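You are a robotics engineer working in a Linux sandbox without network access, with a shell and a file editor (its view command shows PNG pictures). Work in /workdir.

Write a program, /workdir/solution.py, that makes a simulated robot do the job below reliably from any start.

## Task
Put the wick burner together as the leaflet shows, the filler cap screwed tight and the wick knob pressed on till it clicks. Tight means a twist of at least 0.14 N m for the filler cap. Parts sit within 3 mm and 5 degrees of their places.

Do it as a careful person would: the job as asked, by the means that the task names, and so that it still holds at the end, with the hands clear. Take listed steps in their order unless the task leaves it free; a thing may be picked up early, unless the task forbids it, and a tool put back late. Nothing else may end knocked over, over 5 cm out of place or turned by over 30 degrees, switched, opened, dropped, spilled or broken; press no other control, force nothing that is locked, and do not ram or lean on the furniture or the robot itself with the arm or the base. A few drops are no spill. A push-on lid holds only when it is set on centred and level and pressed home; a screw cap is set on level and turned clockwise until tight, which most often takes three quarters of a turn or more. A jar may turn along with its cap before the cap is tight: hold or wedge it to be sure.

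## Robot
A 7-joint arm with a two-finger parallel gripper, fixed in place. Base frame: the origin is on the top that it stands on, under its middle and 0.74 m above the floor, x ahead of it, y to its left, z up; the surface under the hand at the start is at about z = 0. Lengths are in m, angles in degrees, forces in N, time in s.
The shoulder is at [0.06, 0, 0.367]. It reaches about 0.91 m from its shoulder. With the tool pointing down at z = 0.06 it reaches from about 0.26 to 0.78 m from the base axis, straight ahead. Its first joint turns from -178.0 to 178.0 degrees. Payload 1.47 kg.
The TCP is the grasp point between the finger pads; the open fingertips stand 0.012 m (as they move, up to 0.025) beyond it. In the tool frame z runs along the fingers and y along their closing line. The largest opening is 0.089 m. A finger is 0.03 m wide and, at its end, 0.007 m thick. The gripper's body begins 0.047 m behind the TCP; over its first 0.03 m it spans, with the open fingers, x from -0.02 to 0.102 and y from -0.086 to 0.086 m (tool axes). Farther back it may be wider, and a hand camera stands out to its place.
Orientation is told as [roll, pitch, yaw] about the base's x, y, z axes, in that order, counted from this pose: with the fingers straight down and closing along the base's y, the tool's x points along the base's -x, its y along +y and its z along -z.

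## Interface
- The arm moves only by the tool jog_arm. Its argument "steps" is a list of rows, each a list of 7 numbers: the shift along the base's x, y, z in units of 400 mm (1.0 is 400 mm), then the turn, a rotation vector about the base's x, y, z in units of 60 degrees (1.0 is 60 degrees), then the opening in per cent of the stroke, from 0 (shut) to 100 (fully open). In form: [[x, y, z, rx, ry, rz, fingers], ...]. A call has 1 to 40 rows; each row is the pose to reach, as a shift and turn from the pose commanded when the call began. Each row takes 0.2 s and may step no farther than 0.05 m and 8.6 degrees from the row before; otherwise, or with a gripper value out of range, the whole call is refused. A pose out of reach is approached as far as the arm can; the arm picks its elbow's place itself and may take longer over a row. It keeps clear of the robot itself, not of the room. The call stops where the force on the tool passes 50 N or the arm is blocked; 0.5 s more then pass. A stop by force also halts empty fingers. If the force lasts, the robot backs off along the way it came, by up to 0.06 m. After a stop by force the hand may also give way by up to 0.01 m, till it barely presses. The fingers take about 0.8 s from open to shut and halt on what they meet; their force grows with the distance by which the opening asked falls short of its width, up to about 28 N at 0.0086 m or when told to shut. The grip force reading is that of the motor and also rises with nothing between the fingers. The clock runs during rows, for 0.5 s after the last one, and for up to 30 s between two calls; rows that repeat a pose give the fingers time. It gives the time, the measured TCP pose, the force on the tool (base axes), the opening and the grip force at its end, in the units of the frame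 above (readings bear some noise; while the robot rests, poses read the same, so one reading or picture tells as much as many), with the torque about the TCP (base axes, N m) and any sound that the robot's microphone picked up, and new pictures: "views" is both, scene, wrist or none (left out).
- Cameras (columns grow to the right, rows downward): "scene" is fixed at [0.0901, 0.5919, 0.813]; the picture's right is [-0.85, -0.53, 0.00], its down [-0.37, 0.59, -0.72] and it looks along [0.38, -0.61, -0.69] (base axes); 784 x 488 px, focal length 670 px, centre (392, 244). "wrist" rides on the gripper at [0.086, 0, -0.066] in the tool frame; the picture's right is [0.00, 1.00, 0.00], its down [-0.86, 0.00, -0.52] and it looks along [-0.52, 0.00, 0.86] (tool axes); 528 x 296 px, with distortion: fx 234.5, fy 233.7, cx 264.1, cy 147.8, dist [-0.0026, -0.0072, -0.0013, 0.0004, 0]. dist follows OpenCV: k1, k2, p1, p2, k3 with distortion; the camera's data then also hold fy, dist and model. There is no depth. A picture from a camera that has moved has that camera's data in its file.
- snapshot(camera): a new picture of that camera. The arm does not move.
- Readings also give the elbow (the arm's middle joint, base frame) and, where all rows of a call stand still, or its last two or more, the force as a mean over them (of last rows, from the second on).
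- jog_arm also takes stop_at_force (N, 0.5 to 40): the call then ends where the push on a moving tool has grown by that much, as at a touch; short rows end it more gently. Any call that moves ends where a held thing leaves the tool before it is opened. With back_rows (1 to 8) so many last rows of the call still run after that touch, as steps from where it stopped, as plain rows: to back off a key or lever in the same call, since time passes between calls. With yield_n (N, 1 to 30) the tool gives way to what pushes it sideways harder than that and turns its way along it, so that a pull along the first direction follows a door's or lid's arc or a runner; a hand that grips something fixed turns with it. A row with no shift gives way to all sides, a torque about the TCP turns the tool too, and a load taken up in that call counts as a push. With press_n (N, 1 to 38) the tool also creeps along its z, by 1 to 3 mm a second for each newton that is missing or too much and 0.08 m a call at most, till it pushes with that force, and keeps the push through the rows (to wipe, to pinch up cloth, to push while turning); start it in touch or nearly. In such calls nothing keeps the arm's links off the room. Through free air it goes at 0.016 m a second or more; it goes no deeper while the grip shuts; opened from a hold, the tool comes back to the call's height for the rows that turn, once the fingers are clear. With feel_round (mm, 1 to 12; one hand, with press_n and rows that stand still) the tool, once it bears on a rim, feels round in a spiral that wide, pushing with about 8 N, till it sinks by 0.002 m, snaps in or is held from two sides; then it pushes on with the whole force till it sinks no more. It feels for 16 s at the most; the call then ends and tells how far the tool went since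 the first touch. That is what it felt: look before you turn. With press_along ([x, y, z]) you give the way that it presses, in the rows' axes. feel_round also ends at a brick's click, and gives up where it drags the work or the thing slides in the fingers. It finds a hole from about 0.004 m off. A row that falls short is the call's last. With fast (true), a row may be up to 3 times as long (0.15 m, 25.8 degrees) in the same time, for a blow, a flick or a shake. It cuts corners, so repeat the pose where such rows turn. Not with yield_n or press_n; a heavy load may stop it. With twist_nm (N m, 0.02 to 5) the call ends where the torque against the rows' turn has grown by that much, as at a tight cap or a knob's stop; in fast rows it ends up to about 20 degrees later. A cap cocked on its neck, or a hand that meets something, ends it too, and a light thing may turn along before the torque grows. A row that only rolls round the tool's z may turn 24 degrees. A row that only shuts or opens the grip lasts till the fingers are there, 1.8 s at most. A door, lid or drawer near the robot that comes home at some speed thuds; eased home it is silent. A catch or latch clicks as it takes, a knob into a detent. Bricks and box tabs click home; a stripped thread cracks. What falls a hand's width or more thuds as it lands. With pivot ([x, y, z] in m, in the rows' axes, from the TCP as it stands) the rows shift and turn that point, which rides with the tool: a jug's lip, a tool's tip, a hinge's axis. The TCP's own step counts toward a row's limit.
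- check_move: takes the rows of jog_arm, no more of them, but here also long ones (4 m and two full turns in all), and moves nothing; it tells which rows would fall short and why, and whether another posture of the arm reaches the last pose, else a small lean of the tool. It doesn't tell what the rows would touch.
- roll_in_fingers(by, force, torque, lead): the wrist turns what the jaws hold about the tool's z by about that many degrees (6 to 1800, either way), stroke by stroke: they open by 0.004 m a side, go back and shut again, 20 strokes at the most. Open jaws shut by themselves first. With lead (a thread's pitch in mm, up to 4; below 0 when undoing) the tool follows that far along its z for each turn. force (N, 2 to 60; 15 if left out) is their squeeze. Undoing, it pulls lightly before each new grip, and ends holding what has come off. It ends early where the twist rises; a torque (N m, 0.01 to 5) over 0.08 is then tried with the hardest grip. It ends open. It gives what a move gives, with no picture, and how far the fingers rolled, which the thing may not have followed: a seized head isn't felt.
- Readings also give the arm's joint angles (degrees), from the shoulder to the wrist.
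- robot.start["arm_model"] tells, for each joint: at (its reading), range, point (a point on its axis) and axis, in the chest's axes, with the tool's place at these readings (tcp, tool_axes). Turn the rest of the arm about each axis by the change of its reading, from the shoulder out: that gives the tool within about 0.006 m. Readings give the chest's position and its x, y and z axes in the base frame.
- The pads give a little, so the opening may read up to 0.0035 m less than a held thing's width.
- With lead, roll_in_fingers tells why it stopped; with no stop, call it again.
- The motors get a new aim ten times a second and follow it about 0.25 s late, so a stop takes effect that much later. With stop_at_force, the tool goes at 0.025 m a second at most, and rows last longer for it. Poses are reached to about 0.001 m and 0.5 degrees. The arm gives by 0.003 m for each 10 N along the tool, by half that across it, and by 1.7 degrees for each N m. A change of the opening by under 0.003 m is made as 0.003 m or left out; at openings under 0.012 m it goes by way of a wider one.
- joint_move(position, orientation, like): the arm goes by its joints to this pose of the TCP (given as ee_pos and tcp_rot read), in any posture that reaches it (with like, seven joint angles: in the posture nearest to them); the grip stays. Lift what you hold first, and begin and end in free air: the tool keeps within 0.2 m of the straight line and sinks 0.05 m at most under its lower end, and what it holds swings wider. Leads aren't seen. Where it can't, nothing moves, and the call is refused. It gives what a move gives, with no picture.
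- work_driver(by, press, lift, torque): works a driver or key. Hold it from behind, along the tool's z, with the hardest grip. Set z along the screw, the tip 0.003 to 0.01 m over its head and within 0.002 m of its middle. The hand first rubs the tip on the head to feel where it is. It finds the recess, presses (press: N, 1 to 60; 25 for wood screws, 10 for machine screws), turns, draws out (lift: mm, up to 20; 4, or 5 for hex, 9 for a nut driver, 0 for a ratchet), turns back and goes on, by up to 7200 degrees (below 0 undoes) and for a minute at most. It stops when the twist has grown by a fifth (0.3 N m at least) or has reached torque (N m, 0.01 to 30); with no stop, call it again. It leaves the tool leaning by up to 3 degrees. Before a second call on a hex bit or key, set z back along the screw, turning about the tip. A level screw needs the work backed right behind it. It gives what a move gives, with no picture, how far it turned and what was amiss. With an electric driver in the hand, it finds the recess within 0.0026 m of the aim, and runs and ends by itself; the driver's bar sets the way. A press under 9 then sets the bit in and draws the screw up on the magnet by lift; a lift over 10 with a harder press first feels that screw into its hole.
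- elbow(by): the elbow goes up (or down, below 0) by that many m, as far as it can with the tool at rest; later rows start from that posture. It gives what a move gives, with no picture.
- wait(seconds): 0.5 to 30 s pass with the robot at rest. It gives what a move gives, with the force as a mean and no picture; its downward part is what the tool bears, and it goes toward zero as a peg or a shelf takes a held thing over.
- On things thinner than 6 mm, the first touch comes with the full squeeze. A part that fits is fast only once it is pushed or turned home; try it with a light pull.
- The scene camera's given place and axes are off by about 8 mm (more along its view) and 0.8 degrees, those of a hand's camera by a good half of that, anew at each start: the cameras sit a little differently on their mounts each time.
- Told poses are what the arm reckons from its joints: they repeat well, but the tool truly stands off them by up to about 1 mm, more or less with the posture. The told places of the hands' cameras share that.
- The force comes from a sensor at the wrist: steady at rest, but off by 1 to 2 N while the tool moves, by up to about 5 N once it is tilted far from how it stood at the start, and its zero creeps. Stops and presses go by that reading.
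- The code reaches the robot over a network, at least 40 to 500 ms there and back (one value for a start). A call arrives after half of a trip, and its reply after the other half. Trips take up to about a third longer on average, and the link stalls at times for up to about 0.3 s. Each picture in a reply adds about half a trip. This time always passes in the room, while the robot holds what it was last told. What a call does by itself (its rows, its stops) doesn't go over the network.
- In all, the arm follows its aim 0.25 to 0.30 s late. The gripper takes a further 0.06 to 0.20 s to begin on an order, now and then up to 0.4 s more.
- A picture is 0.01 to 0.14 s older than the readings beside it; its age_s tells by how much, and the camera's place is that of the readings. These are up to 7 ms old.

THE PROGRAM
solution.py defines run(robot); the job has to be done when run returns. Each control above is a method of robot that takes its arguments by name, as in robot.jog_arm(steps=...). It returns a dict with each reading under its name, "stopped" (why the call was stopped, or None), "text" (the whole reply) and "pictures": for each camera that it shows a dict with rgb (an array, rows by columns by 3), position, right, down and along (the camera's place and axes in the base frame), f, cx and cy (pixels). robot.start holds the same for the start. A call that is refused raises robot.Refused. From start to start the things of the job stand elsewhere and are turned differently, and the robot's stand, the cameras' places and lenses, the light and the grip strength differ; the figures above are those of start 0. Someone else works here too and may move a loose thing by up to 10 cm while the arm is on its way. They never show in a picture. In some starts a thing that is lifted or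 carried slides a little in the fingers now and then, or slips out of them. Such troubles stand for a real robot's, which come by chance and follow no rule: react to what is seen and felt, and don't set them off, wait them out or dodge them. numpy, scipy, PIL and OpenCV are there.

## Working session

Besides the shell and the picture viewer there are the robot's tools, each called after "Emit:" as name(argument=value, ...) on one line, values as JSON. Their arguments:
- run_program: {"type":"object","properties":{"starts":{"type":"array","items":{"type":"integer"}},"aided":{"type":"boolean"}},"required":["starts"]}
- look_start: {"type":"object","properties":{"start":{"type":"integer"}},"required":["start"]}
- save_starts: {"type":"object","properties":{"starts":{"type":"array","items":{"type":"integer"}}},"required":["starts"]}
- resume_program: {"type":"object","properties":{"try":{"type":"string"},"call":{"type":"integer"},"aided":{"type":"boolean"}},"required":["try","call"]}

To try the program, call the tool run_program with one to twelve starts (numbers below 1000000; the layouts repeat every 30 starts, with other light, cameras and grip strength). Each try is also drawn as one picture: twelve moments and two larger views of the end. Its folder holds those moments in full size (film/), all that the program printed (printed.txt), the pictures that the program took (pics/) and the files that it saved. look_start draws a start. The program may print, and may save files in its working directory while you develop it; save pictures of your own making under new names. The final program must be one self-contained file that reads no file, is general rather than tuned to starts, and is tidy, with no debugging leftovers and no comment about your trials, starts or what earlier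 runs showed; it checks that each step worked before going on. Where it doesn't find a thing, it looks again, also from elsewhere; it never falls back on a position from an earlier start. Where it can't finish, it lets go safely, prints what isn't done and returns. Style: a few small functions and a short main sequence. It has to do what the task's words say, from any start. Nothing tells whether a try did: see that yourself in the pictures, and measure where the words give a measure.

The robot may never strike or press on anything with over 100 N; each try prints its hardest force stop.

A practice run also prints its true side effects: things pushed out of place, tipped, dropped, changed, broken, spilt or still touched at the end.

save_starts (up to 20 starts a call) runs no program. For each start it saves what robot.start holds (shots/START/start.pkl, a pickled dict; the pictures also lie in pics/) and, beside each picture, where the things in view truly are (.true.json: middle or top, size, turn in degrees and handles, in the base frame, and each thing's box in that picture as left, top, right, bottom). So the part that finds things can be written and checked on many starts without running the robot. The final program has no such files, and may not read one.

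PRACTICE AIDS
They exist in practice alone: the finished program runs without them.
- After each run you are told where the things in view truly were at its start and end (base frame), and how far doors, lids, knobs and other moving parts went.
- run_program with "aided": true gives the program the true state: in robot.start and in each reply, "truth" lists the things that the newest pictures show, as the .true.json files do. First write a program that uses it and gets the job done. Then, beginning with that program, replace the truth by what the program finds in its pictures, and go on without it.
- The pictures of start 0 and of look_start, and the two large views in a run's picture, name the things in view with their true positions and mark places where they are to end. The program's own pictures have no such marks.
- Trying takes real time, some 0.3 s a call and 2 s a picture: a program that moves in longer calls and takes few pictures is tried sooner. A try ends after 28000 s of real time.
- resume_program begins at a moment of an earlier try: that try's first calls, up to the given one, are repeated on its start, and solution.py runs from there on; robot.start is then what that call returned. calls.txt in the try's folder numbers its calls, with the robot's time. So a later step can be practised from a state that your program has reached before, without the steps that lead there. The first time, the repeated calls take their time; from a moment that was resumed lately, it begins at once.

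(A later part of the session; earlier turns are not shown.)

```bash
cd /workdir && cat build.sh && wc -l dev/*.py solution.py && cat dev/p0_head.py dev/p1_shapes.py dev/p1b_parts.py
```

```text
#!/bin/sh
cd /workdir; cat dev/p0_head.py dev/p1_shapes.py dev/p1b_parts.py dev/p2_vision.py dev/p3_arm.py dev/p4_job.py dev/p5_steps.py dev/devlog.py dev/${1:-main}.py > solution.py; python -m pyflakes solution.py 2>/dev/null; python -c "exec(open('/workdir/solution.py').read())"
    42 dev/base.py
    42 dev/devlog.py
    17 dev/e1.py
    17 dev/e10.py
    14 dev/e11.py
    14 dev/e12.py
    34 dev/e13.py
    38 dev/e14.py
    26 dev/e2.py
    40 dev/e3.py
    27 dev/e4.py
    25 dev/e5.py
    18 dev/e6.py
    15 dev/e7.py
    22 dev/e8.py
    10 dev/e9.py
    14 dev/main.py
    71 dev/p0_head.py
    97 dev/p1_shapes.py
   104 dev/p1b_parts.py
   182 dev/p2_vision.py
   219 dev/p3_arm.py
   322 dev/p4_job.py
   350 dev/p5_steps.py
  1401 solution.py
  3161 total
"""Assembles the wick burner in the leaflet's order: wicks, filler cap, knob, sleeves, spreader, shield, pan support.

Lengths are in m and angles in degrees. A pose is [x, y, z, rotation vector] in the base frame, with the
origin at the middle of a part's foot. The hand is aimed by its heading (the way its camera sticks out) and
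its lean about the closing line (above 0 the camera rises).
"""
from collections import namedtuple
from contextlib import suppress
from copy import copy
from operator import itemgetter

import cv2
import numpy as np
from scipy.linalg import null_space
from scipy.optimize import least_squares
from scipy.spatial.transform import Rotation

UP = np.array([0.0, 0.0, 1.0])
first = itemgetter(0)


class Trouble(Exception):
    """A step did not work."""


class Blocked(Trouble):
    """There is no way for the hand."""


class Lost(Trouble):
    """A part has left the fingers or its seat."""

    def __init__(self, name, place):
        super().__init__(f"the {name} has slipped away")
        self.name, self.place = name, place


def turn(vector):
    return Rotation.from_rotvec(vector, degrees=True).as_matrix()


def angles(matrix):
    return Rotation.from_matrix(matrix).as_rotvec(degrees=True)


def polar(radius, angle, z=0.0):
    angle = np.radians(angle)
    return np.stack(np.broadcast_arrays(radius * np.cos(angle), radius * np.sin(angle), z), -1)


def bearing(vector):
    return np.degrees(np.arctan2(vector[1], vector[0]))


def wrap(angle, period=360):
    return (angle + period / 2) % period - period / 2


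def apart(a, b):
    """Level distance."""
    return np.linalg.norm(np.asarray(a)[..., :2] - np.asarray(b)[..., :2], axis=-1)


def upright(point, yaw=0.0):
    return np.array([*point[:3], 0.0, 0.0, yaw])


def placed(points, pose):
    return np.asarray(points) @ turn(pose[3:]).T + pose[:3]


# ---------------------------------------------------------------- the things' shapes

# A solid is an upright cylinder or tube. An edge gives, for a place of the eye, points on it with their directions
# along it and outward, and the tone of which its inner side has more. A shape is searched for in steps of pitch and,
# over the period in which it repeats itself, of swing. The solids of a rough shape only enclose it.
Solid = namedtuple("Solid", "r z0 z1 at bore", defaults=(np.zeros(3), 0.0))
Shape = namedtuple("Shape", "solids edges pitch period swing rough", defaults=(0.004, 1, 1, False))
# A tone weighs a picture's red, green, blue and grain.
LIGHT, BRASS, RED, GRAIN = np.array([[1 / 3, 1 / 3, 1 / 3, 0], [0.5, 0.3, -0.8, 0], [1, -1, 0, 0], [0, 0, 0, 1]])
DARK, GREEN = -LIGHT, -RED
STEEL, IRON, MESH = LIGHT / 2 - BRASS, DARK / 4 - BRASS, GRAIN / 5 - 2 * BRASS


def rim(r, z, tone, half=0, at=np.zeros(3)):
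    """A level circle; half keeps the part that faces the eye (1) or faces away (-1)."""
    outward = polar(1, np.linspace(0, 360, int(16 + 800 * r), endpoint=False))
    points = at + r * outward + z * UP
    along, tones = np.cross(UP, outward), np.tile(tone, (len(points), 1))

    def edge(eye):
        keep = half * ((eye - points) * outward).sum(1) >= 0
        return points[keep], along[keep], outward[keep], tones[keep]
    return edge


def line(start, end, outward, tone):
    count = int(3 + 150 * np.linalg.norm(end - start))
    along = (end - start) / np.linalg.norm(end - start)
    return np.linspace(start, end, count), *(np.tile(v, (count, 1)) for v in (along, outward, tone))


def face(start, end, height, tone):
    """An upright face on the right of a line. Its lower edge shows if the eye sees the face, else its upper edge."""
    outward = polar(1, bearing(end - start) - 90)
    lower, upper = (line(start + z * UP, end + z * UP, outward, tone) for z in (0, height))
    return lambda eye: lower if (eye - start) @ outward > 0 else upper


def block(length, width, height, tone):
    corners = np.array([(1, 1, 0), (-1, 1, 0), (-1, -1, 0), (1, -1, 0)]) * [length, width, 0] / 2
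    return [face(corners[k - 1], corners[k], height, tone) for k in range(4)]


def flanks(r, z0, z1, tone, at=np.zeros(3)):
    """The two lines that bound an upright cylinder."""
    def edge(eye):
        spread = np.degrees(np.arccos(r / max(r, apart(eye, at))))
        sides = polar(1, bearing(eye - at) + np.array([-spread, spread]))
        lines = [line(at + r * side + z0 * UP, at + r * side + z1 * UP, side, tone) for side in sides]
        return [np.concatenate(part)[:None if spread else 0] for part in zip(*lines)]
    return edge


def contour(profile, tone):
    """The outline of a convex turned part whose corners have these radii and heights."""
    corners = np.vstack([polar(r, np.arange(0, 360, 10), z) for r, z in profile])
    middle, shares = corners.mean(0), np.arange(40) / 40

    def edge(eye):
        flat = (corners - eye) @ null_space([middle - eye]) / ((corners - eye) @ (middle - eye))[:, None]
        ring = cv2.convexHull(np.float32(flat), returnPoints=False).ravel()
        way = apart(flat[ring], flat[np.roll(ring, 1)]).cumsum()
        points, ahead = (np.transpose([np.interp(shares + step, way / way[-1], x, period=1) for x in corners[ring].T])
                         for step in (0, 0.005))
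        return points, ahead - points, points - middle, np.tile(tone, (len(points), 1))
    return edge


def barrel(r, z0, z1, tone):
    return contour([(r, z0), (r, z1)], tone)


def mouth(bore):
    """The dark hole in a part's foot, which shows only from below."""
    hole = rim(bore, 0, DARK)
    return lambda eye: [values[:None if eye[2] < -0.3 * apart(eye, UP) else 0] for values in hole(eye)]


def blade(angle, r0, r1, tone):
    """The two faces of an arm of the pan support."""
    ends, beside = polar(np.array([r0, r1]), angle, 0.0147), polar(0.00275, angle - 90)
    return [face(*(ends + beside), 0.0106, tone), face(*(ends[::-1] - beside), 0.0106, tone)]


def moved(edge, pose):
    axes = turn(pose[3:])

    def moved_edge(eye):
        points, along, outward, tones = edge((eye - pose[:3]) @ axes)
        return points @ axes.T + pose[:3], along @ axes.T, outward @ axes.T, tones
    return moved_edge


def solids_at(shape, pose):
    return [s._replace(at=placed(s.at, pose) * [1, 1, 0], z0=s.z0 + pose[2], z1=s.z1 + pose[2]) for s in shape.solids]


def sleeve(r, bore, height):
    return Shape([Solid(r, 0, height, bore=bore)],
                 [rim(r, height, STEEL), rim(bore, height, DARK - STEEL), flanks(r, 0.01, height - 0.005, DARK),
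                  rim(r, 0, DARK, 1)], 0.003)


def knob(tone):
    return Shape([Solid(0.0128, 0, 0.021)], [contour(KNOB, tone)], rough=True)


def spreader(tone):
    return Shape([Solid(0.0271, 0.0052, 0.0088), Solid(0.0105, 0.01, 0.024)],
                 [rim(0.0271, 0.0088, tone, -1), rim(0.0271, 0.0052, tone, 1)])


def support(tone):
    blades = [edge for way in range(0, 360, 60) for edge in blade(way, 0.041 if way % 120 else 0.054, 0.066, tone)]
    return Shape([Solid(0.0762, 0, 0.0112, bore=0.0698), *(Solid(0.0086, 0, 0.012, at) for at in POSTS)],
                 [rim(0.0762, 0.0112, tone, -1), rim(0.0762, 0, tone, 1), rim(0.0698, 0.0112, -tone, 1),
                  rim(0.0698, 0, -tone, -1), *blades, *(rim(0.0086, 0.012, tone, -1, at) for at in POSTS)],
                 0.005, 120, 120)


KNOB = [(0.006, 0), (0.0116, 0.0037), (0.0127, 0.0178), (0.0098, 0.021)]
TUBES, POSTS = polar(0.033, np.arange(30, 360, 60)), polar(0.082, np.arange(60, 360, 120))
NECK, SPINDLE, THREAD = polar(0.086, 120), polar(0.086, 0), 0.006
DRUM = Shape([Solid(0.1046, 0, 0.0492)],
             [rim(0.1056, 0.0492, GREEN, -1), rim(0.1056, 0, GREEN, 1), flanks(0.1056, 0.005, 0.045, GREEN),
              rim(0.0564, 0.06, RED)], 0.012)
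TANK = Shape(
    [*DRUM.solids, Solid(0.056, 0, 0.0655, bore=0.0464), Solid(0.0182, 0, 0.068),
     Solid(0.0097, 0, 0.0643, NECK), Solid(0.003, 0, 0.07, SPINDLE),
     *(Solid(0.008, 0, 0.08, at) for at in TUBES), *(Solid(0.005, 0, 0.172, at) for at in POSTS)],
    [rim(0.1056, 0.0492, GREEN, -1), rim(0.0564, 0.0655, RED, -1), rim(0.0464, 0.0655, DARK, -1),
     rim(0.0182, 0.068, LIGHT), rim(0.0097, 0.0643, BRASS, -1, NECK), rim(0.0091, 0.0562, BRASS, 0, SPINDLE),
     *(rim(r, 0.08, tone, 0, at) for at in TUBES for r, tone in ((0.008, LIGHT), (0.005, DARK))),
     *(flanks(0.0049, 0.06, 0.155, DARK, at) for at in POSTS)], 0.005, 360, 360)

HOLES = np.array([(x, y, 0.004) for y in (-0.018, 0.018) for x in (-0.036, 0, 0.036)])
HOLDER = Shape([Solid(0.027, 0, 0.021, at * [1, 1, 0]) for at in HOLES],
               block(0.112, 0.076, 0.022, RED), 0.008, 180, 15)

SLOPE = np.array([0.0295, 0, 0.1325, 0, 63.2, 0])
DRAWINGS = [(-0.069, -0.157, 0.023), (0.023, -0.155, 0.025), (0.02, -0.053, 0.025), (0.015, 0.146, 0.027),
            (0.106, -0.154, 0.024), (0.1, -0.026, 0.034), (0.099, 0.126, 0.035)]
SHEET = Shape([], [moved(edge, SLOPE) for edge in block(0.297, 0.42, 0, STEEL)
                   + [rim(r, 0, DARK, 0, np.array([x, y, 0])) for x, y, r in DRAWINGS]], 0.02, 360, 15)
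LEAFLET = Shape([Solid(0.04, 0, z, np.array([0.064 - z / 2, y, 0]))
                 for y in np.linspace(-0.18, 0.18, 10) for z in np.linspace(0.04, 0.26, 6)], [])

WICK = Shape([Solid(0.0068, 0.018, 0.0316), Solid(0.0039, 0.03, 0.042)],
             [rim(0.0068, 0.0316, BRASS, -1), flanks(0.0068, 0.02, 0.0306, BRASS), rim(0.0068, 0.018, BRASS, 1),
              rim(0.0039, 0.0415, LIGHT, -1), flanks(0.0039, 0.034, 0.041, LIGHT)], 0.002)
CAP = Shape([Solid(0.0146, 0, 0.017)],
            [rim(0.0146, 0.017, BRASS, -1), rim(0.0146, 0.001, BRASS, 1), flanks(0.0146, 0.002, 0.015, BRASS)])
SHIELD = Shape([Solid(0.0619, 0, 0.098, bore=0.0586)],
               [rim(0.0619, 0.098, RED, -1), flanks(0.0613, 0.005, 0.093, RED), rim(0.0619, 0, RED, 1)], 0.008)

# A part is gripped with the fingertips at height tip, across its middle or at its wall, which has that radius, in
# any of the ways and up to play off centre; a leaning hand reaches ahead of the middle. It may turn out narrower than
# width by give. On the way down to its seat, its foot may come to rest on a ledge. A fallen part may be tipped onto
# any of its ends, over an edge that is brink from its middle; where there is no room for that grip, it is taken awry.
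Part = namedtuple("Part", "name shape tip width wall seat ledge ways play ahead give brink ends hole awry",
                  defaults=(range(0, 360, 10), 0, 0.012, 0.004, 0, (), None, None))
PARTS = {part.name: part for part in [
    *(Part(f"wick {k + 1}", WICK, 0.020, 0.014, 0, at + 0.06 * UP, 0.08) for k, at in enumerate(TUBES)),
    Part("filler cap", CAP, 0.003, 0.030, 0, NECK + 0.059 * UP, 0.0643, play=0.007),
    Part("wick knob", knob(IRON), 0.004, 0.026, 0, SPINDLE + 0.059 * UP, 0.07, play=0.007),
    Part("narrow sleeve", sleeve(0.0241, 0.0208, 0.072), 0.052, 0.048, 0, 0.058 * UP, 0.08),
    Part("wide sleeve", sleeve(0.0446, 0.0413, 0.0776), 0.061, 0.006, 0.0416, 0.058 * UP, 0.08),
    Part("flame spreader", spreader(IRON), 0.015, 0.021, 0, 0.123 * UP, 0.13),
    Part("wind shield", SHIELD, 0.081, 0.005, 0.0593, 0.052 * UP, 0.0655),
    Part("pan support", support(2 * IRON), 0.004, 0.026, 0.0627, 0.16 * UP, 0.172, (0, 120, 240))]}
WICKS = list(PARTS)[:6]
# Two parts stand out from the tank by other tones than from the table.
FITTED = {"wick knob": knob(RED + IRON), "flame spreader": spreader(LIGHT)}


def fallen(name, edges, ends, bore=0.0, tilt=90, ahead=0.0):
    """A round part on its side with its top towards y and, if it has a hole of that bore in its foot, on its head."""
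    part = PARTS[name]
    r, height = part.shape.solids[0].r, part.shape.solids[-1].z1
    on_side = np.r_[r * UP - turn([-tilt, 0, 0]) @ UP * height / 2, -tilt, 0, 0]
    on_head, length = np.array([0, 0, height, 180, 0, 0]), np.hypot(2 * r, height)
    holes = [Shape([], [moved(mouth(bore), pose)]) if bore else None for pose in (on_side, on_head)]
    shape = Shape([Solid(length / 2, 0, 2 * r)], [moved(edge, on_side) for edge in edges],
                  0.004, 360 // len(ends), 20, True)
    lying = part._replace(shape=shape, ways=(0, 180), brink=height / 2, ends=ends, hole=holes[0])
    if part.wall:
        return [lying._replace(tip=r - 0.022, ahead=(0.004 - height / 2) / 0.56)]
    lying = lying._replace(tip=r / 4, play=0.007, ahead=ahead)
    width, ways = (length, range(0, 360, 30)) if length < 0.05 else (height, (90, 270))
    awry = lying._replace(tip=max(r / 4, 2 * r - 0.025), width=width, ways=ways, ahead=0, give=width - 0.01, ends=())
    return [lying._replace(awry=awry)] + [part._replace(brink=r, ends=(1, -1), hole=holes[1])] * bool(bore)


STICK = [barrel(0.0045, 0, 0.018, BRASS), barrel(0.0068, 0.018, 0.0316, BRASS), barrel(0.0039, 0.0316, 0.042, STEEL)]
FALLEN = {name: fallen(name, *look) for name, *look in [
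    *((wick, STICK, (1,), 0, 90, 0.009) for wick in WICKS),
    ("filler cap", [barrel(0.0146, 0, 0.017, BRASS)], (1,), 0.0105),
    ("wick knob", [contour(KNOB, IRON)], (1,), 0.0035, 78),
    ("narrow sleeve", [barrel(0.0241, 0, 0.072, MESH)], (1, -1)),
    ("wide sleeve", [barrel(0.0446, 0, 0.0776, MESH)], (1, -1)),
    ("wind shield", [barrel(0.0619, 0, 0.098, RED)], (1, -1))]}
```

```bash
cd /workdir && cat dev/p2_vision.py dev/p3_arm.py
```

```text
# ---------------------------------------------------------------- seeing

def sample(image, pixels, mode):
    if not pixels.size:
        return np.zeros(pixels.shape[:2] + image.shape[2:])
    return cv2.remap(image, pixels.astype(np.float32), None, mode, borderMode=cv2.BORDER_REPLICATE)


class Shot:
    """A picture with its camera. mount is the camera's true offset: shift and turn in its own axes."""

    def __init__(self, picture, mount=np.zeros(6), masked=()):
        self.data, self.mount = picture, mount
        rgb = cv2.GaussianBlur(picture["rgb"].astype(np.float32), (0, 0), 0.6)
        grey = np.log(rgb.mean(-1) + 8)
        self.layers = np.dstack([rgb, 600 * cv2.blur(np.abs(grey - cv2.medianBlur(grey, 5)), (3, 3))])
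        self.free = np.zeros(grey.shape, np.uint8)
        self.free[3:-3, 3:-3] = 1
        for corners in masked:
            self.mask(corners)

    def mask(self, corners):
        hull = cv2.convexHull(np.int32(self.project(corners).round()))
        cv2.fillConvexPoly(self.free, hull, 0)
        cv2.polylines(self.free, [hull], True, 0, 5)

    def without(self, solids, pose=np.zeros(6)):
        """A copy in which what the solids cover is masked."""
        shot, around = copy(self), np.arange(0, 360, 15)
        shot.free = self.free.copy()
        for s in solids:
            for sector in around[:, None] + [0, 15] if s.bore else [around]:
                corners = np.vstack([polar(r, sector, z) for r in (s.bore, s.r) for z in (s.z0, s.z1)])
                shot.mask(placed(s.at + corners, pose))
        return shot

    def camera(self, mount=None):
        mount = self.mount if mount is None else mount
        axes = np.array([self.data[k] for k in ("right", "down", "along")]).T
        return self.data["position"] + axes @ mount[:3], axes @ turn(mount[3:])

    def project(self, points, mount=None):
        eye, axes = self.camera(mount)
        seen = (points - eye) @ axes
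        x, y = np.moveaxis(np.clip(seen[..., :2] / np.maximum(seen[..., 2:], 1e-3), -1.6, 1.6), -1, 0)
        k1, k2, p1, p2, k3 = self.data.get("dist", np.zeros(5))
        r2 = x * x + y * y
        gain = 1 + r2 * (k1 + r2 * (k2 + r2 * k3))
        column = self.data["f"] * (x * gain + 2 * p1 * x * y + p2 * (r2 + 2 * x * x))
        row = self.data.get("fy", self.data["f"]) * (y * gain + p1 * (r2 + 2 * y * y) + 2 * p2 * x * y)
        return np.stack([column + self.data["cx"], row + self.data["cy"]], -1)

    def colour(self, pixels):
        return sample(self.layers, pixels, cv2.INTER_LINEAR)

    def hue(self, pixels):
        colour = np.log(self.colour(pixels)[..., :3] + 8)
        return colour - colour.mean(-1, keepdims=True)

    def shows(self, pixels):
        return sample(self.free, pixels, cv2.INTER_NEAREST) > 0

    def covers(self, points):
        """Whether the points lie in the picture or near it."""
        return (np.abs(self.project(points) / self.free.shape[::-1] - 0.5) < 0.68).all(-1)

    def contrast(self, pixels, normals, tones, width):
        """How much more of its tone the inner side of each edge has, from -1 to 1."""
        step = np.log((self.colour(pixels - width * normals) + 8) / (self.colour(pixels + width * normals) + 8))
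        return np.tanh((step * tones).sum(-1) / 0.15)


def hidden(points, eye, solids, margin=-3e-4):
    """Which points any of the solids, grown by the margin, hides from the eye."""
    if not solids:
        return np.zeros(len(points), bool)
    r, z0, z1, at, bore = (np.array(values) for values in zip(*solids))
    start, ray = points[:, None] - at, (eye - points)[:, None]
    low, high = np.sort([(z - start[..., 2]) / ray[..., 2] for z in (z0 - margin, z1 + margin)], 0).clip(0, 1)
    nearest = (-(start * ray)[..., :2].sum(-1) / (ray[..., :2] ** 2).sum(-1)).clip(low, high)
    least, *ends = (apart(start, -along[..., None] * ray) for along in (nearest, low, high))
    return ((high > low) & (least < r + margin) & (np.maximum(*ends) > bore - margin)).any(1)


def outline(shape, pose, shot):
    """The edges that a shot shows of a shape: points in the shape's frame, outward normals in the picture, tones."""
    eye = (shot.camera()[0] - pose[:3]) @ turn(pose[3:])
    points, along, outward, tones = (np.concatenate(part) for part in zip(*(edge(eye) for edge in shape.edges)))
    pixels, ahead, beside = (shot.project(placed(points + 1e-4 * d, pose)) for d in (0, along, outward))
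    normals = (ahead - pixels)[:, ::-1] * [1, -1]
    normals *= np.sign(((beside - pixels) * normals).sum(1, keepdims=True))
    normals /= np.linalg.norm(normals, axis=1, keepdims=True) + 1e-12
    clear = ~hidden(points + 0.001 * (eye - points) / np.linalg.norm(eye), eye, [] if shape.rough else shape.solids)
    return points[clear], normals[clear], tones[clear]


def match(shape, pose, shots, shifts=np.zeros((1, 3)), slack=0.0):
    """How well the shape's edges show, up to 1, at each shift from the pose, if they may be off by slack."""
    total, weight = np.zeros((2, len(shifts)))
    for shot in shots:
        if shot.covers(pose[:3] + shifts).any():
            points, normals, tones = outline(shape, pose, shot)
            pixels = shot.project(placed(points, pose) + shifts[:, None])
            shown = shot.shows(pixels) / max(len(points), 1)
            width = 1.2 + slack * shot.data["f"] / np.linalg.norm(shot.camera()[0] - pose[:3])
            total += (shot.contrast(pixels, normals, tones, width) * shown).sum(1)
            weight += shown.sum(1)
    return total / (weight + 0.2 * len(shots))


def search(shape, shots, middle, span, step, yaws, merit=lambda places: 1):
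    """Upright poses within span of middle at which the shape shows well, the best first. merit weighs places."""
    def grid(count, pitch):
        ticks = (np.arange(count) - (count - 1) / 2) * pitch
        return np.array([(x, y, 0) for x in ticks for y in ticks])

    tiles = int(np.ceil(span / min(15 * step, 0.1)))
    count = int(np.ceil(2 * span / step / tiles))
    shifts, found = grid(count, step), []
    for tile in middle[:3] + grid(tiles, count * step):
        weights = merit(tile + shifts)
        for yaw in yaws if np.max(weights) > 0.3 else ():
            scores = weights * match(shape, upright(tile, yaw), shots, shifts, 0.4 * step)
            found.append((scores.max(), upright(tile + shifts[scores.argmax()], yaw)))
    return [pose for _, pose in sorted(found, key=first, reverse=True)]


def trace(shape, pose, shot, reach):
    """Pairs points of the shape's outline with the nearest fitting edge pixels within reach."""
    points, normals, tones = outline(shape, pose, shot)
    offsets = np.arange(-reach, reach + 0.1, 0.25)
    across = normals[:, None]
    pixels = shot.project(placed(points, pose))[:, None] + offsets[:, None] * across
    slope = np.linalg.norm((shot.colour(pixels - 0.6 * across) - shot.colour(pixels + 0.6 * across))[..., :3], axis=-1)
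    peak = (slope[:, 1:-1] >= slope[:, :-2]) & (slope[:, 1:-1] > slope[:, 2:])
    fitting = shot.contrast(pixels, across, tones[:, None], 1.0) > 0.25
    merit = (slope * fitting * shot.shows(pixels) / (1 + (offsets / reach) ** 2))[:, 1:-1] * peak
    each, best = np.arange(len(points)), merit.argmax(1) + 1
    before, top, after = (slope[each, best + k] for k in (-1, 0, 1))
    nudge = 0.125 * (after - before) / np.maximum(2 * top - before - after, 1e-6)
    good = merit.max(1) > 3
    return points[good], normals[good], (pixels[each, best] + nudge[:, None] * normals)[good]


def refine(shape, pose, shots, freedom, reaches=(4, 2.5, 1.5, 1.5)):
    """Fits the pose to the pictures. Each row of freedom is a way in which it may differ, at its likely size."""
    def changed(x):
        change = x @ freedom
        return np.r_[pose[:3] + change[:3], angles(turn(change[3:]) @ turn(pose[3:]))]

    def misfit(x):
        return np.concatenate([((shot.project(placed(points, changed(x))) - pixels) * normals).sum(1)
                               for shot, (points, normals, pixels) in zip(shots, pairs)] + [0.5 * x])

    x = np.zeros(len(freedom))
    for reach in reaches:
        pairs = [trace(shape, changed(x), shot, reach) for shot in shots]
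        x = least_squares(misfit, x, loss="soft_l1", f_scale=0.2 * reach, xtol=1e-4).x
    return changed(x)


LEVEL = np.diag([0.01, 0.01, 0, 0, 0, 5])[[0, 1, 5]]
LOOSE = np.diag([0.01, 0.01, 0.01, 2, 2, 5])


def spot(shape, shots, near, span, swing=0):
    """The match and the upright pose of a shape whose pose is nearly known."""
    steps = int(min(swing, shape.period / 2) / 4)
    yaws = near[5] + 4 * np.arange(-steps, steps + 1)
    pose = refine(shape, search(shape, shots, near, span, 0.002, yaws)[0], shots, LEVEL[:2 + (shape.period > 1)])
    return match(shape, pose, shots)[0], pose


def find(shape, shots, near, span, merit=lambda places: 1, swing=180):
    """The match and the upright pose of a shape within span of a place and within swing of its turn."""
    turns = wrap(np.arange(0, shape.period, shape.swing), shape.period)
    yaws = near[5] + turns[np.abs(turns) <= swing]
    found = [spot(shape, shots, pose, shape.pitch, min(swing, 0.6 * shape.swing))
             for pose in search(shape, shots, near, span, shape.pitch, yaws, merit)[:4]]
    return max([(score * np.max(merit(pose[None, :3])), pose) for score, pose in found], key=first, default=(0, near))


# ---------------------------------------------------------------- the arm

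STROKE = 0.089
HIGH = 0.30
SHOULDER = np.array([0.06, 0.0, 0.367])
PLINTH = Solid(0.07, 0, 0.3, SHOULDER * [1, 1, 0])
LENS, GAZE = np.array([0.086, 0.0, -0.066]), np.array([-0.423, 0.0, 0.906])
# Boxes (low corner, high corner) in the tool frame round the camera, its bracket, the palm, its plug and the wrist.
BODY = [([0.066, -0.018, -0.092], [0.104, 0.018, -0.046]), ([0.030, -0.010, -0.135], [0.080, 0.010, -0.070]),
        ([-0.030, -0.058, -0.170], [0.030, 0.058, -0.062]), ([-0.062, -0.020, -0.170], [0.042, 0.020, -0.080]),
        ([-0.055, -0.055, -0.330], [0.055, 0.055, -0.170])]


def attitude(heading, lean=0.0):
    """The tool's axes, as columns."""
    return turn(heading * UP) @ np.diag([1.0, -1.0, -1.0]) @ turn([0, lean, 0])


def heading_of(axes):
    return bearing(axes[:, 1]) + 90


def lean_of(axes):
    return np.degrees(np.arccos(min(1, -axes[2, 2])))


def way_up(axes):
    """The hand's way out for each unit of height: straight up, and backwards too if it leans far."""
    return UP - axes[:, 2] * [1, 1, 0] * (lean_of(axes) > 20)


def outward_of(tcp, axes):
    """The bearing of the wrist from the shoulder."""
    return bearing(tcp - 0.27 * axes[:, 2] - SHOULDER)


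def twist_of(tcp, axes):
    """About how far the last joint is from its mid range."""
    return wrap(heading_of(axes) - outward_of(tcp, axes))


def posture(tcp, axes):
    """The bends of the shoulder, the elbow and the wrist at a hand pose, elbow on top, and points along the forearm."""
    side = polar(1, outward_of(tcp, axes) + 90)
    offset = np.cross(axes[:, 2], side)
    wrist = tcp - 0.247 * axes[:, 2] - 0.076 * offset / np.linalg.norm(offset) - SHOULDER
    span = np.linalg.norm(wrist)
    cosines = [wrist[2] / span, (span ** 2 - 0.0347) / (0.5954 * span), (span ** 2 - 0.212) / 0.2091]
    slope, rise, bend = np.degrees(np.arccos(np.clip(cosines, -1, 1)))
    shoulder, elbow = slope - rise - 10.2, bend + 23
    along = turn((shoulder + elbow) * side) @ UP
    forearm = [wrist - back * along + out * side
               for back in np.arange(0, 0.35, 0.02) for out in ((-0.055, 0, 0.035) if back < 0.11 else (0,))]
    return (shoulder, elbow, np.degrees(np.arccos(along @ axes[:, 2]))), SHOULDER + forearm


def summit(tcp, axes, height):
    """The pose at a height above a hand pose. Away from the robot, it is upright and drawn in as the reach asks."""
    top = tcp + max(height - tcp[2], 0) * way_up(axes)
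    if apart(top, SHOULDER) > 0.35:
        axes = attitude(heading_of(axes))
    while apart(top, SHOULDER) > 0.35 and posture(top, axes)[0][1] < 45:
        top -= polar(0.01, outward_of(top, axes))
    return top, axes


def fingertip(gap):
    """How far the fingers reach beyond the TCP."""
    return np.sqrt(0.055 ** 2 - (gap / 2 - 0.009) ** 2) - 0.030


def finger_boxes(gap):
    """Boxes round both fingers and their links."""
    tip, y = fingertip(gap), gap / 2
    one = [([-0.015, y, tip - 0.018], [0.015, y + 0.007, tip]),
           ([-0.016, y, tip - 0.038], [0.016, y + 0.013, tip - 0.018]),
           ([-0.017, y, tip - 0.052], [0.017, y + 0.028, tip - 0.038]),
           ([-0.020, y, -0.085], [0.020, max(y + 0.042, 0.06), tip - 0.052])]
    return [np.array(box) * [1, way, 1] for box in one for way in (1, -1)]


def box_points(box, pitch):
    """Points on a box's faces."""
    ticks = [np.linspace(a, b, 2 + int(abs(b - a) / pitch)) for a, b in zip(*box)]
    points = np.stack(np.meshgrid(*ticks), -1).reshape(-1, 3)
    return points[(points[:, None] == box).any((1, 2))]


def facing(point, heading, lean, distance):
    """The hand pose from which the camera has a point in clear view above the fingers."""
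    axes = attitude(heading, lean)
    return point - axes @ (LENS + distance * GAZE), axes


def in_hand(tcp, axes, pose):
    """A pose in the tool frame."""
    return np.r_[(pose[:3] - tcp) @ axes, angles(axes.T @ turn(pose[3:]))]


def hand_for(hold, pose):
    """The hand pose that puts what it holds at a pose."""
    axes = turn(pose[3:]) @ turn(hold[3:]).T
    return pose[:3] - axes @ hold[:3], axes


class Arm:
    """The robot with its latest readings. hold is the pose in the tool frame of the part that it holds."""

    def __init__(self, robot):
        self.robot, self.reply, self.opening = robot, robot.start, 0.0
        self.mount, self.part, self.hold, self.tried = np.zeros(6), None, None, []

    @property
    def tcp(self):
        return np.array(self.reply["ee_pos"])

    @property
    def axes(self):
        return Rotation.from_euler("xyz", self.reply["tcp_rot"], degrees=True).as_matrix() @ np.diag([-1, 1, -1])

    @property
    def carried(self):
        """The pose of the held part."""
        return np.r_[self.tcp + self.axes @ self.hold[:3], angles(self.axes @ turn(self.hold[3:]))]

    @property
    def high(self):
        """The height at which the hand and what it holds pass over everything."""
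        return HIGH + (np.linalg.norm(self.hold[[0, 2]]) if self.part else 0)

    def path(self, stops, pace, sweep=8.0):
        """Poses through the stops, on arcs round the shoulder, spinning the way round that the last joint allows."""
        tcp, axes, joint, poses = self.tcp, self.axes, self.reply["joint angles"][6], []
        twist = wrap(twist_of(tcp, axes) + joint) - joint
        for end, end_axes in stops:
            swing = wrap(outward_of(end, end_axes) - outward_of(tcp, axes))
            spin = twist_of(end, end_axes) - twist
            spin = wrap(spin) if abs(wrap(spin)) < 20 else spin
            shift = turn(-swing * UP) @ (end - SHOULDER) - (tcp - SHOULDER)
            tilt = angles((turn((swing + spin) * UP) @ axes).T @ end_axes)
            length = np.linalg.norm(shift) + np.radians(abs(swing)) * apart([tcp, end], SHOULDER).max()
            count = int(max(length / pace, (max(abs(spin), abs(swing + spin)) + np.linalg.norm(tilt)) / sweep)) + 1
            poses += [(SHOULDER + turn(s * swing * UP) @ (tcp - SHOULDER + s * shift),
                       turn(s * (swing + spin) * UP) @ axes @ turn(s * tilt)) for s in np.arange(1, count + 1) / count]
            tcp, axes, twist = end, end_axes, twist + spin
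        return poses

    def rows(self, poses):
        opening = 100 * self.opening / STROKE
        return [[*((tcp - self.tcp) / 0.4).tolist(), *(angles(axes @ self.axes.T) / 60).tolist(), opening]
                for tcp, axes in poses]

    def reaches(self, stops):
        text = self.robot.check_move(steps=self.rows(self.path(stops, 0.2, 45)))["text"]
        if "every row is in reach" not in text: note("   ?", text[18:110].replace("\n", " ")) #DBG
        return "every row is in reach" in text

    def jog(self, poses, **feel):
        """Tells whether the hand got through the poses. Only a move that feels its way may be stopped."""
        self.reply = self.robot.jog_arm(steps=self.rows(poses), **feel)
        shut = self.part and self.reply["finger_gap"] < max(self.part.width / 2 - 0.002, 0.0012)
        if shut or self.part and "left the tool" in self.reply["text"]:
            name, self.part = self.part.name, None
            raise Lost(name, self.carried)
        if self.reply["stopped"] and not feel:
            raise Trouble(self.reply["stopped"])
        return not self.reply["stopped"] and "out of reach" not in self.reply["text"]

    def follow(self, stops, pace=0.035, rest=0, **feel):
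        poses = self.path(stops, pace)
        poses += poses[-1:] * rest
        count = 40 if pace < 0.01 else 18
        return all(self.jog(poses[k:k + count], **feel) for k in range(0, len(poses), count))

    def move(self, tcp, axes=None, **options):
        return self.follow([(tcp, self.axes if axes is None else axes)], **options)

    def touch(self, tcp, axes, pace=0.004, force=4):
        """Feels its way to a pose, trying again after each stop until it gets no farther."""
        before = np.inf
        while np.linalg.norm(self.tcp - before) > 0.001:
            before = self.tcp
            if self.move(tcp, axes, pace=pace, rest=1, stop_at_force=force):
                return True
        return False

    def route(self, tcp, axes):
        """Stops that lead to a pose over the top of everything."""
        return [summit(self.tcp, self.axes, self.high), summit(tcp, axes, self.high), (tcp, axes)]

    def travel(self, tcp, axes):
        return self.follow(self.route(tcp, axes), rest=1)

    def home(self, outward):
        """Rises and takes up an easy posture, with the elbow on top."""
        tcp, axes = SHOULDER * [1, 1, 0] + polar(0.42, outward, self.high + 0.06), attitude(outward)
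        if not self.travel(tcp, axes) or np.abs(self.reply["joint angles"][2::2]).max() > 15:
            orientation = Rotation.from_matrix(axes @ np.diag([-1, 1, -1])).as_euler("xyz", degrees=True)
            with suppress(self.robot.Refused):
                self.reply = self.robot.joint_move(position=tcp.tolist(), orientation=orientation.tolist(),
                                                   like=[float(outward), 0, 0, 115, 0, 65, 0])
            if np.abs(self.reply["joint angles"][2::2]).max() > 15: note("home failed", self.reply["joint angles"]) #DBG

    def set_opening(self, opening):
        self.part, self.opening = None, opening
        self.jog([(self.tcp, self.axes)] * 3)

    def shot(self, whole=False):
        """A picture from the hand camera, with the fingers masked and, unless whole, what they hold."""
        picture = self.robot.snapshot(camera="wrist")["pictures"]["wrist"]
        fingers = [self.tcp + box_points(box, 1) @ self.axes.T for box in finger_boxes(self.reply["finger_gap"])]
        shot = Shot(picture, self.mount, fingers)
        return shot.without(self.part.shape.solids, self.carried) if self.part and not whole else shot

    def view(self, tcp, axes):
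        self.travel(tcp, axes)
        return self.shot()
```

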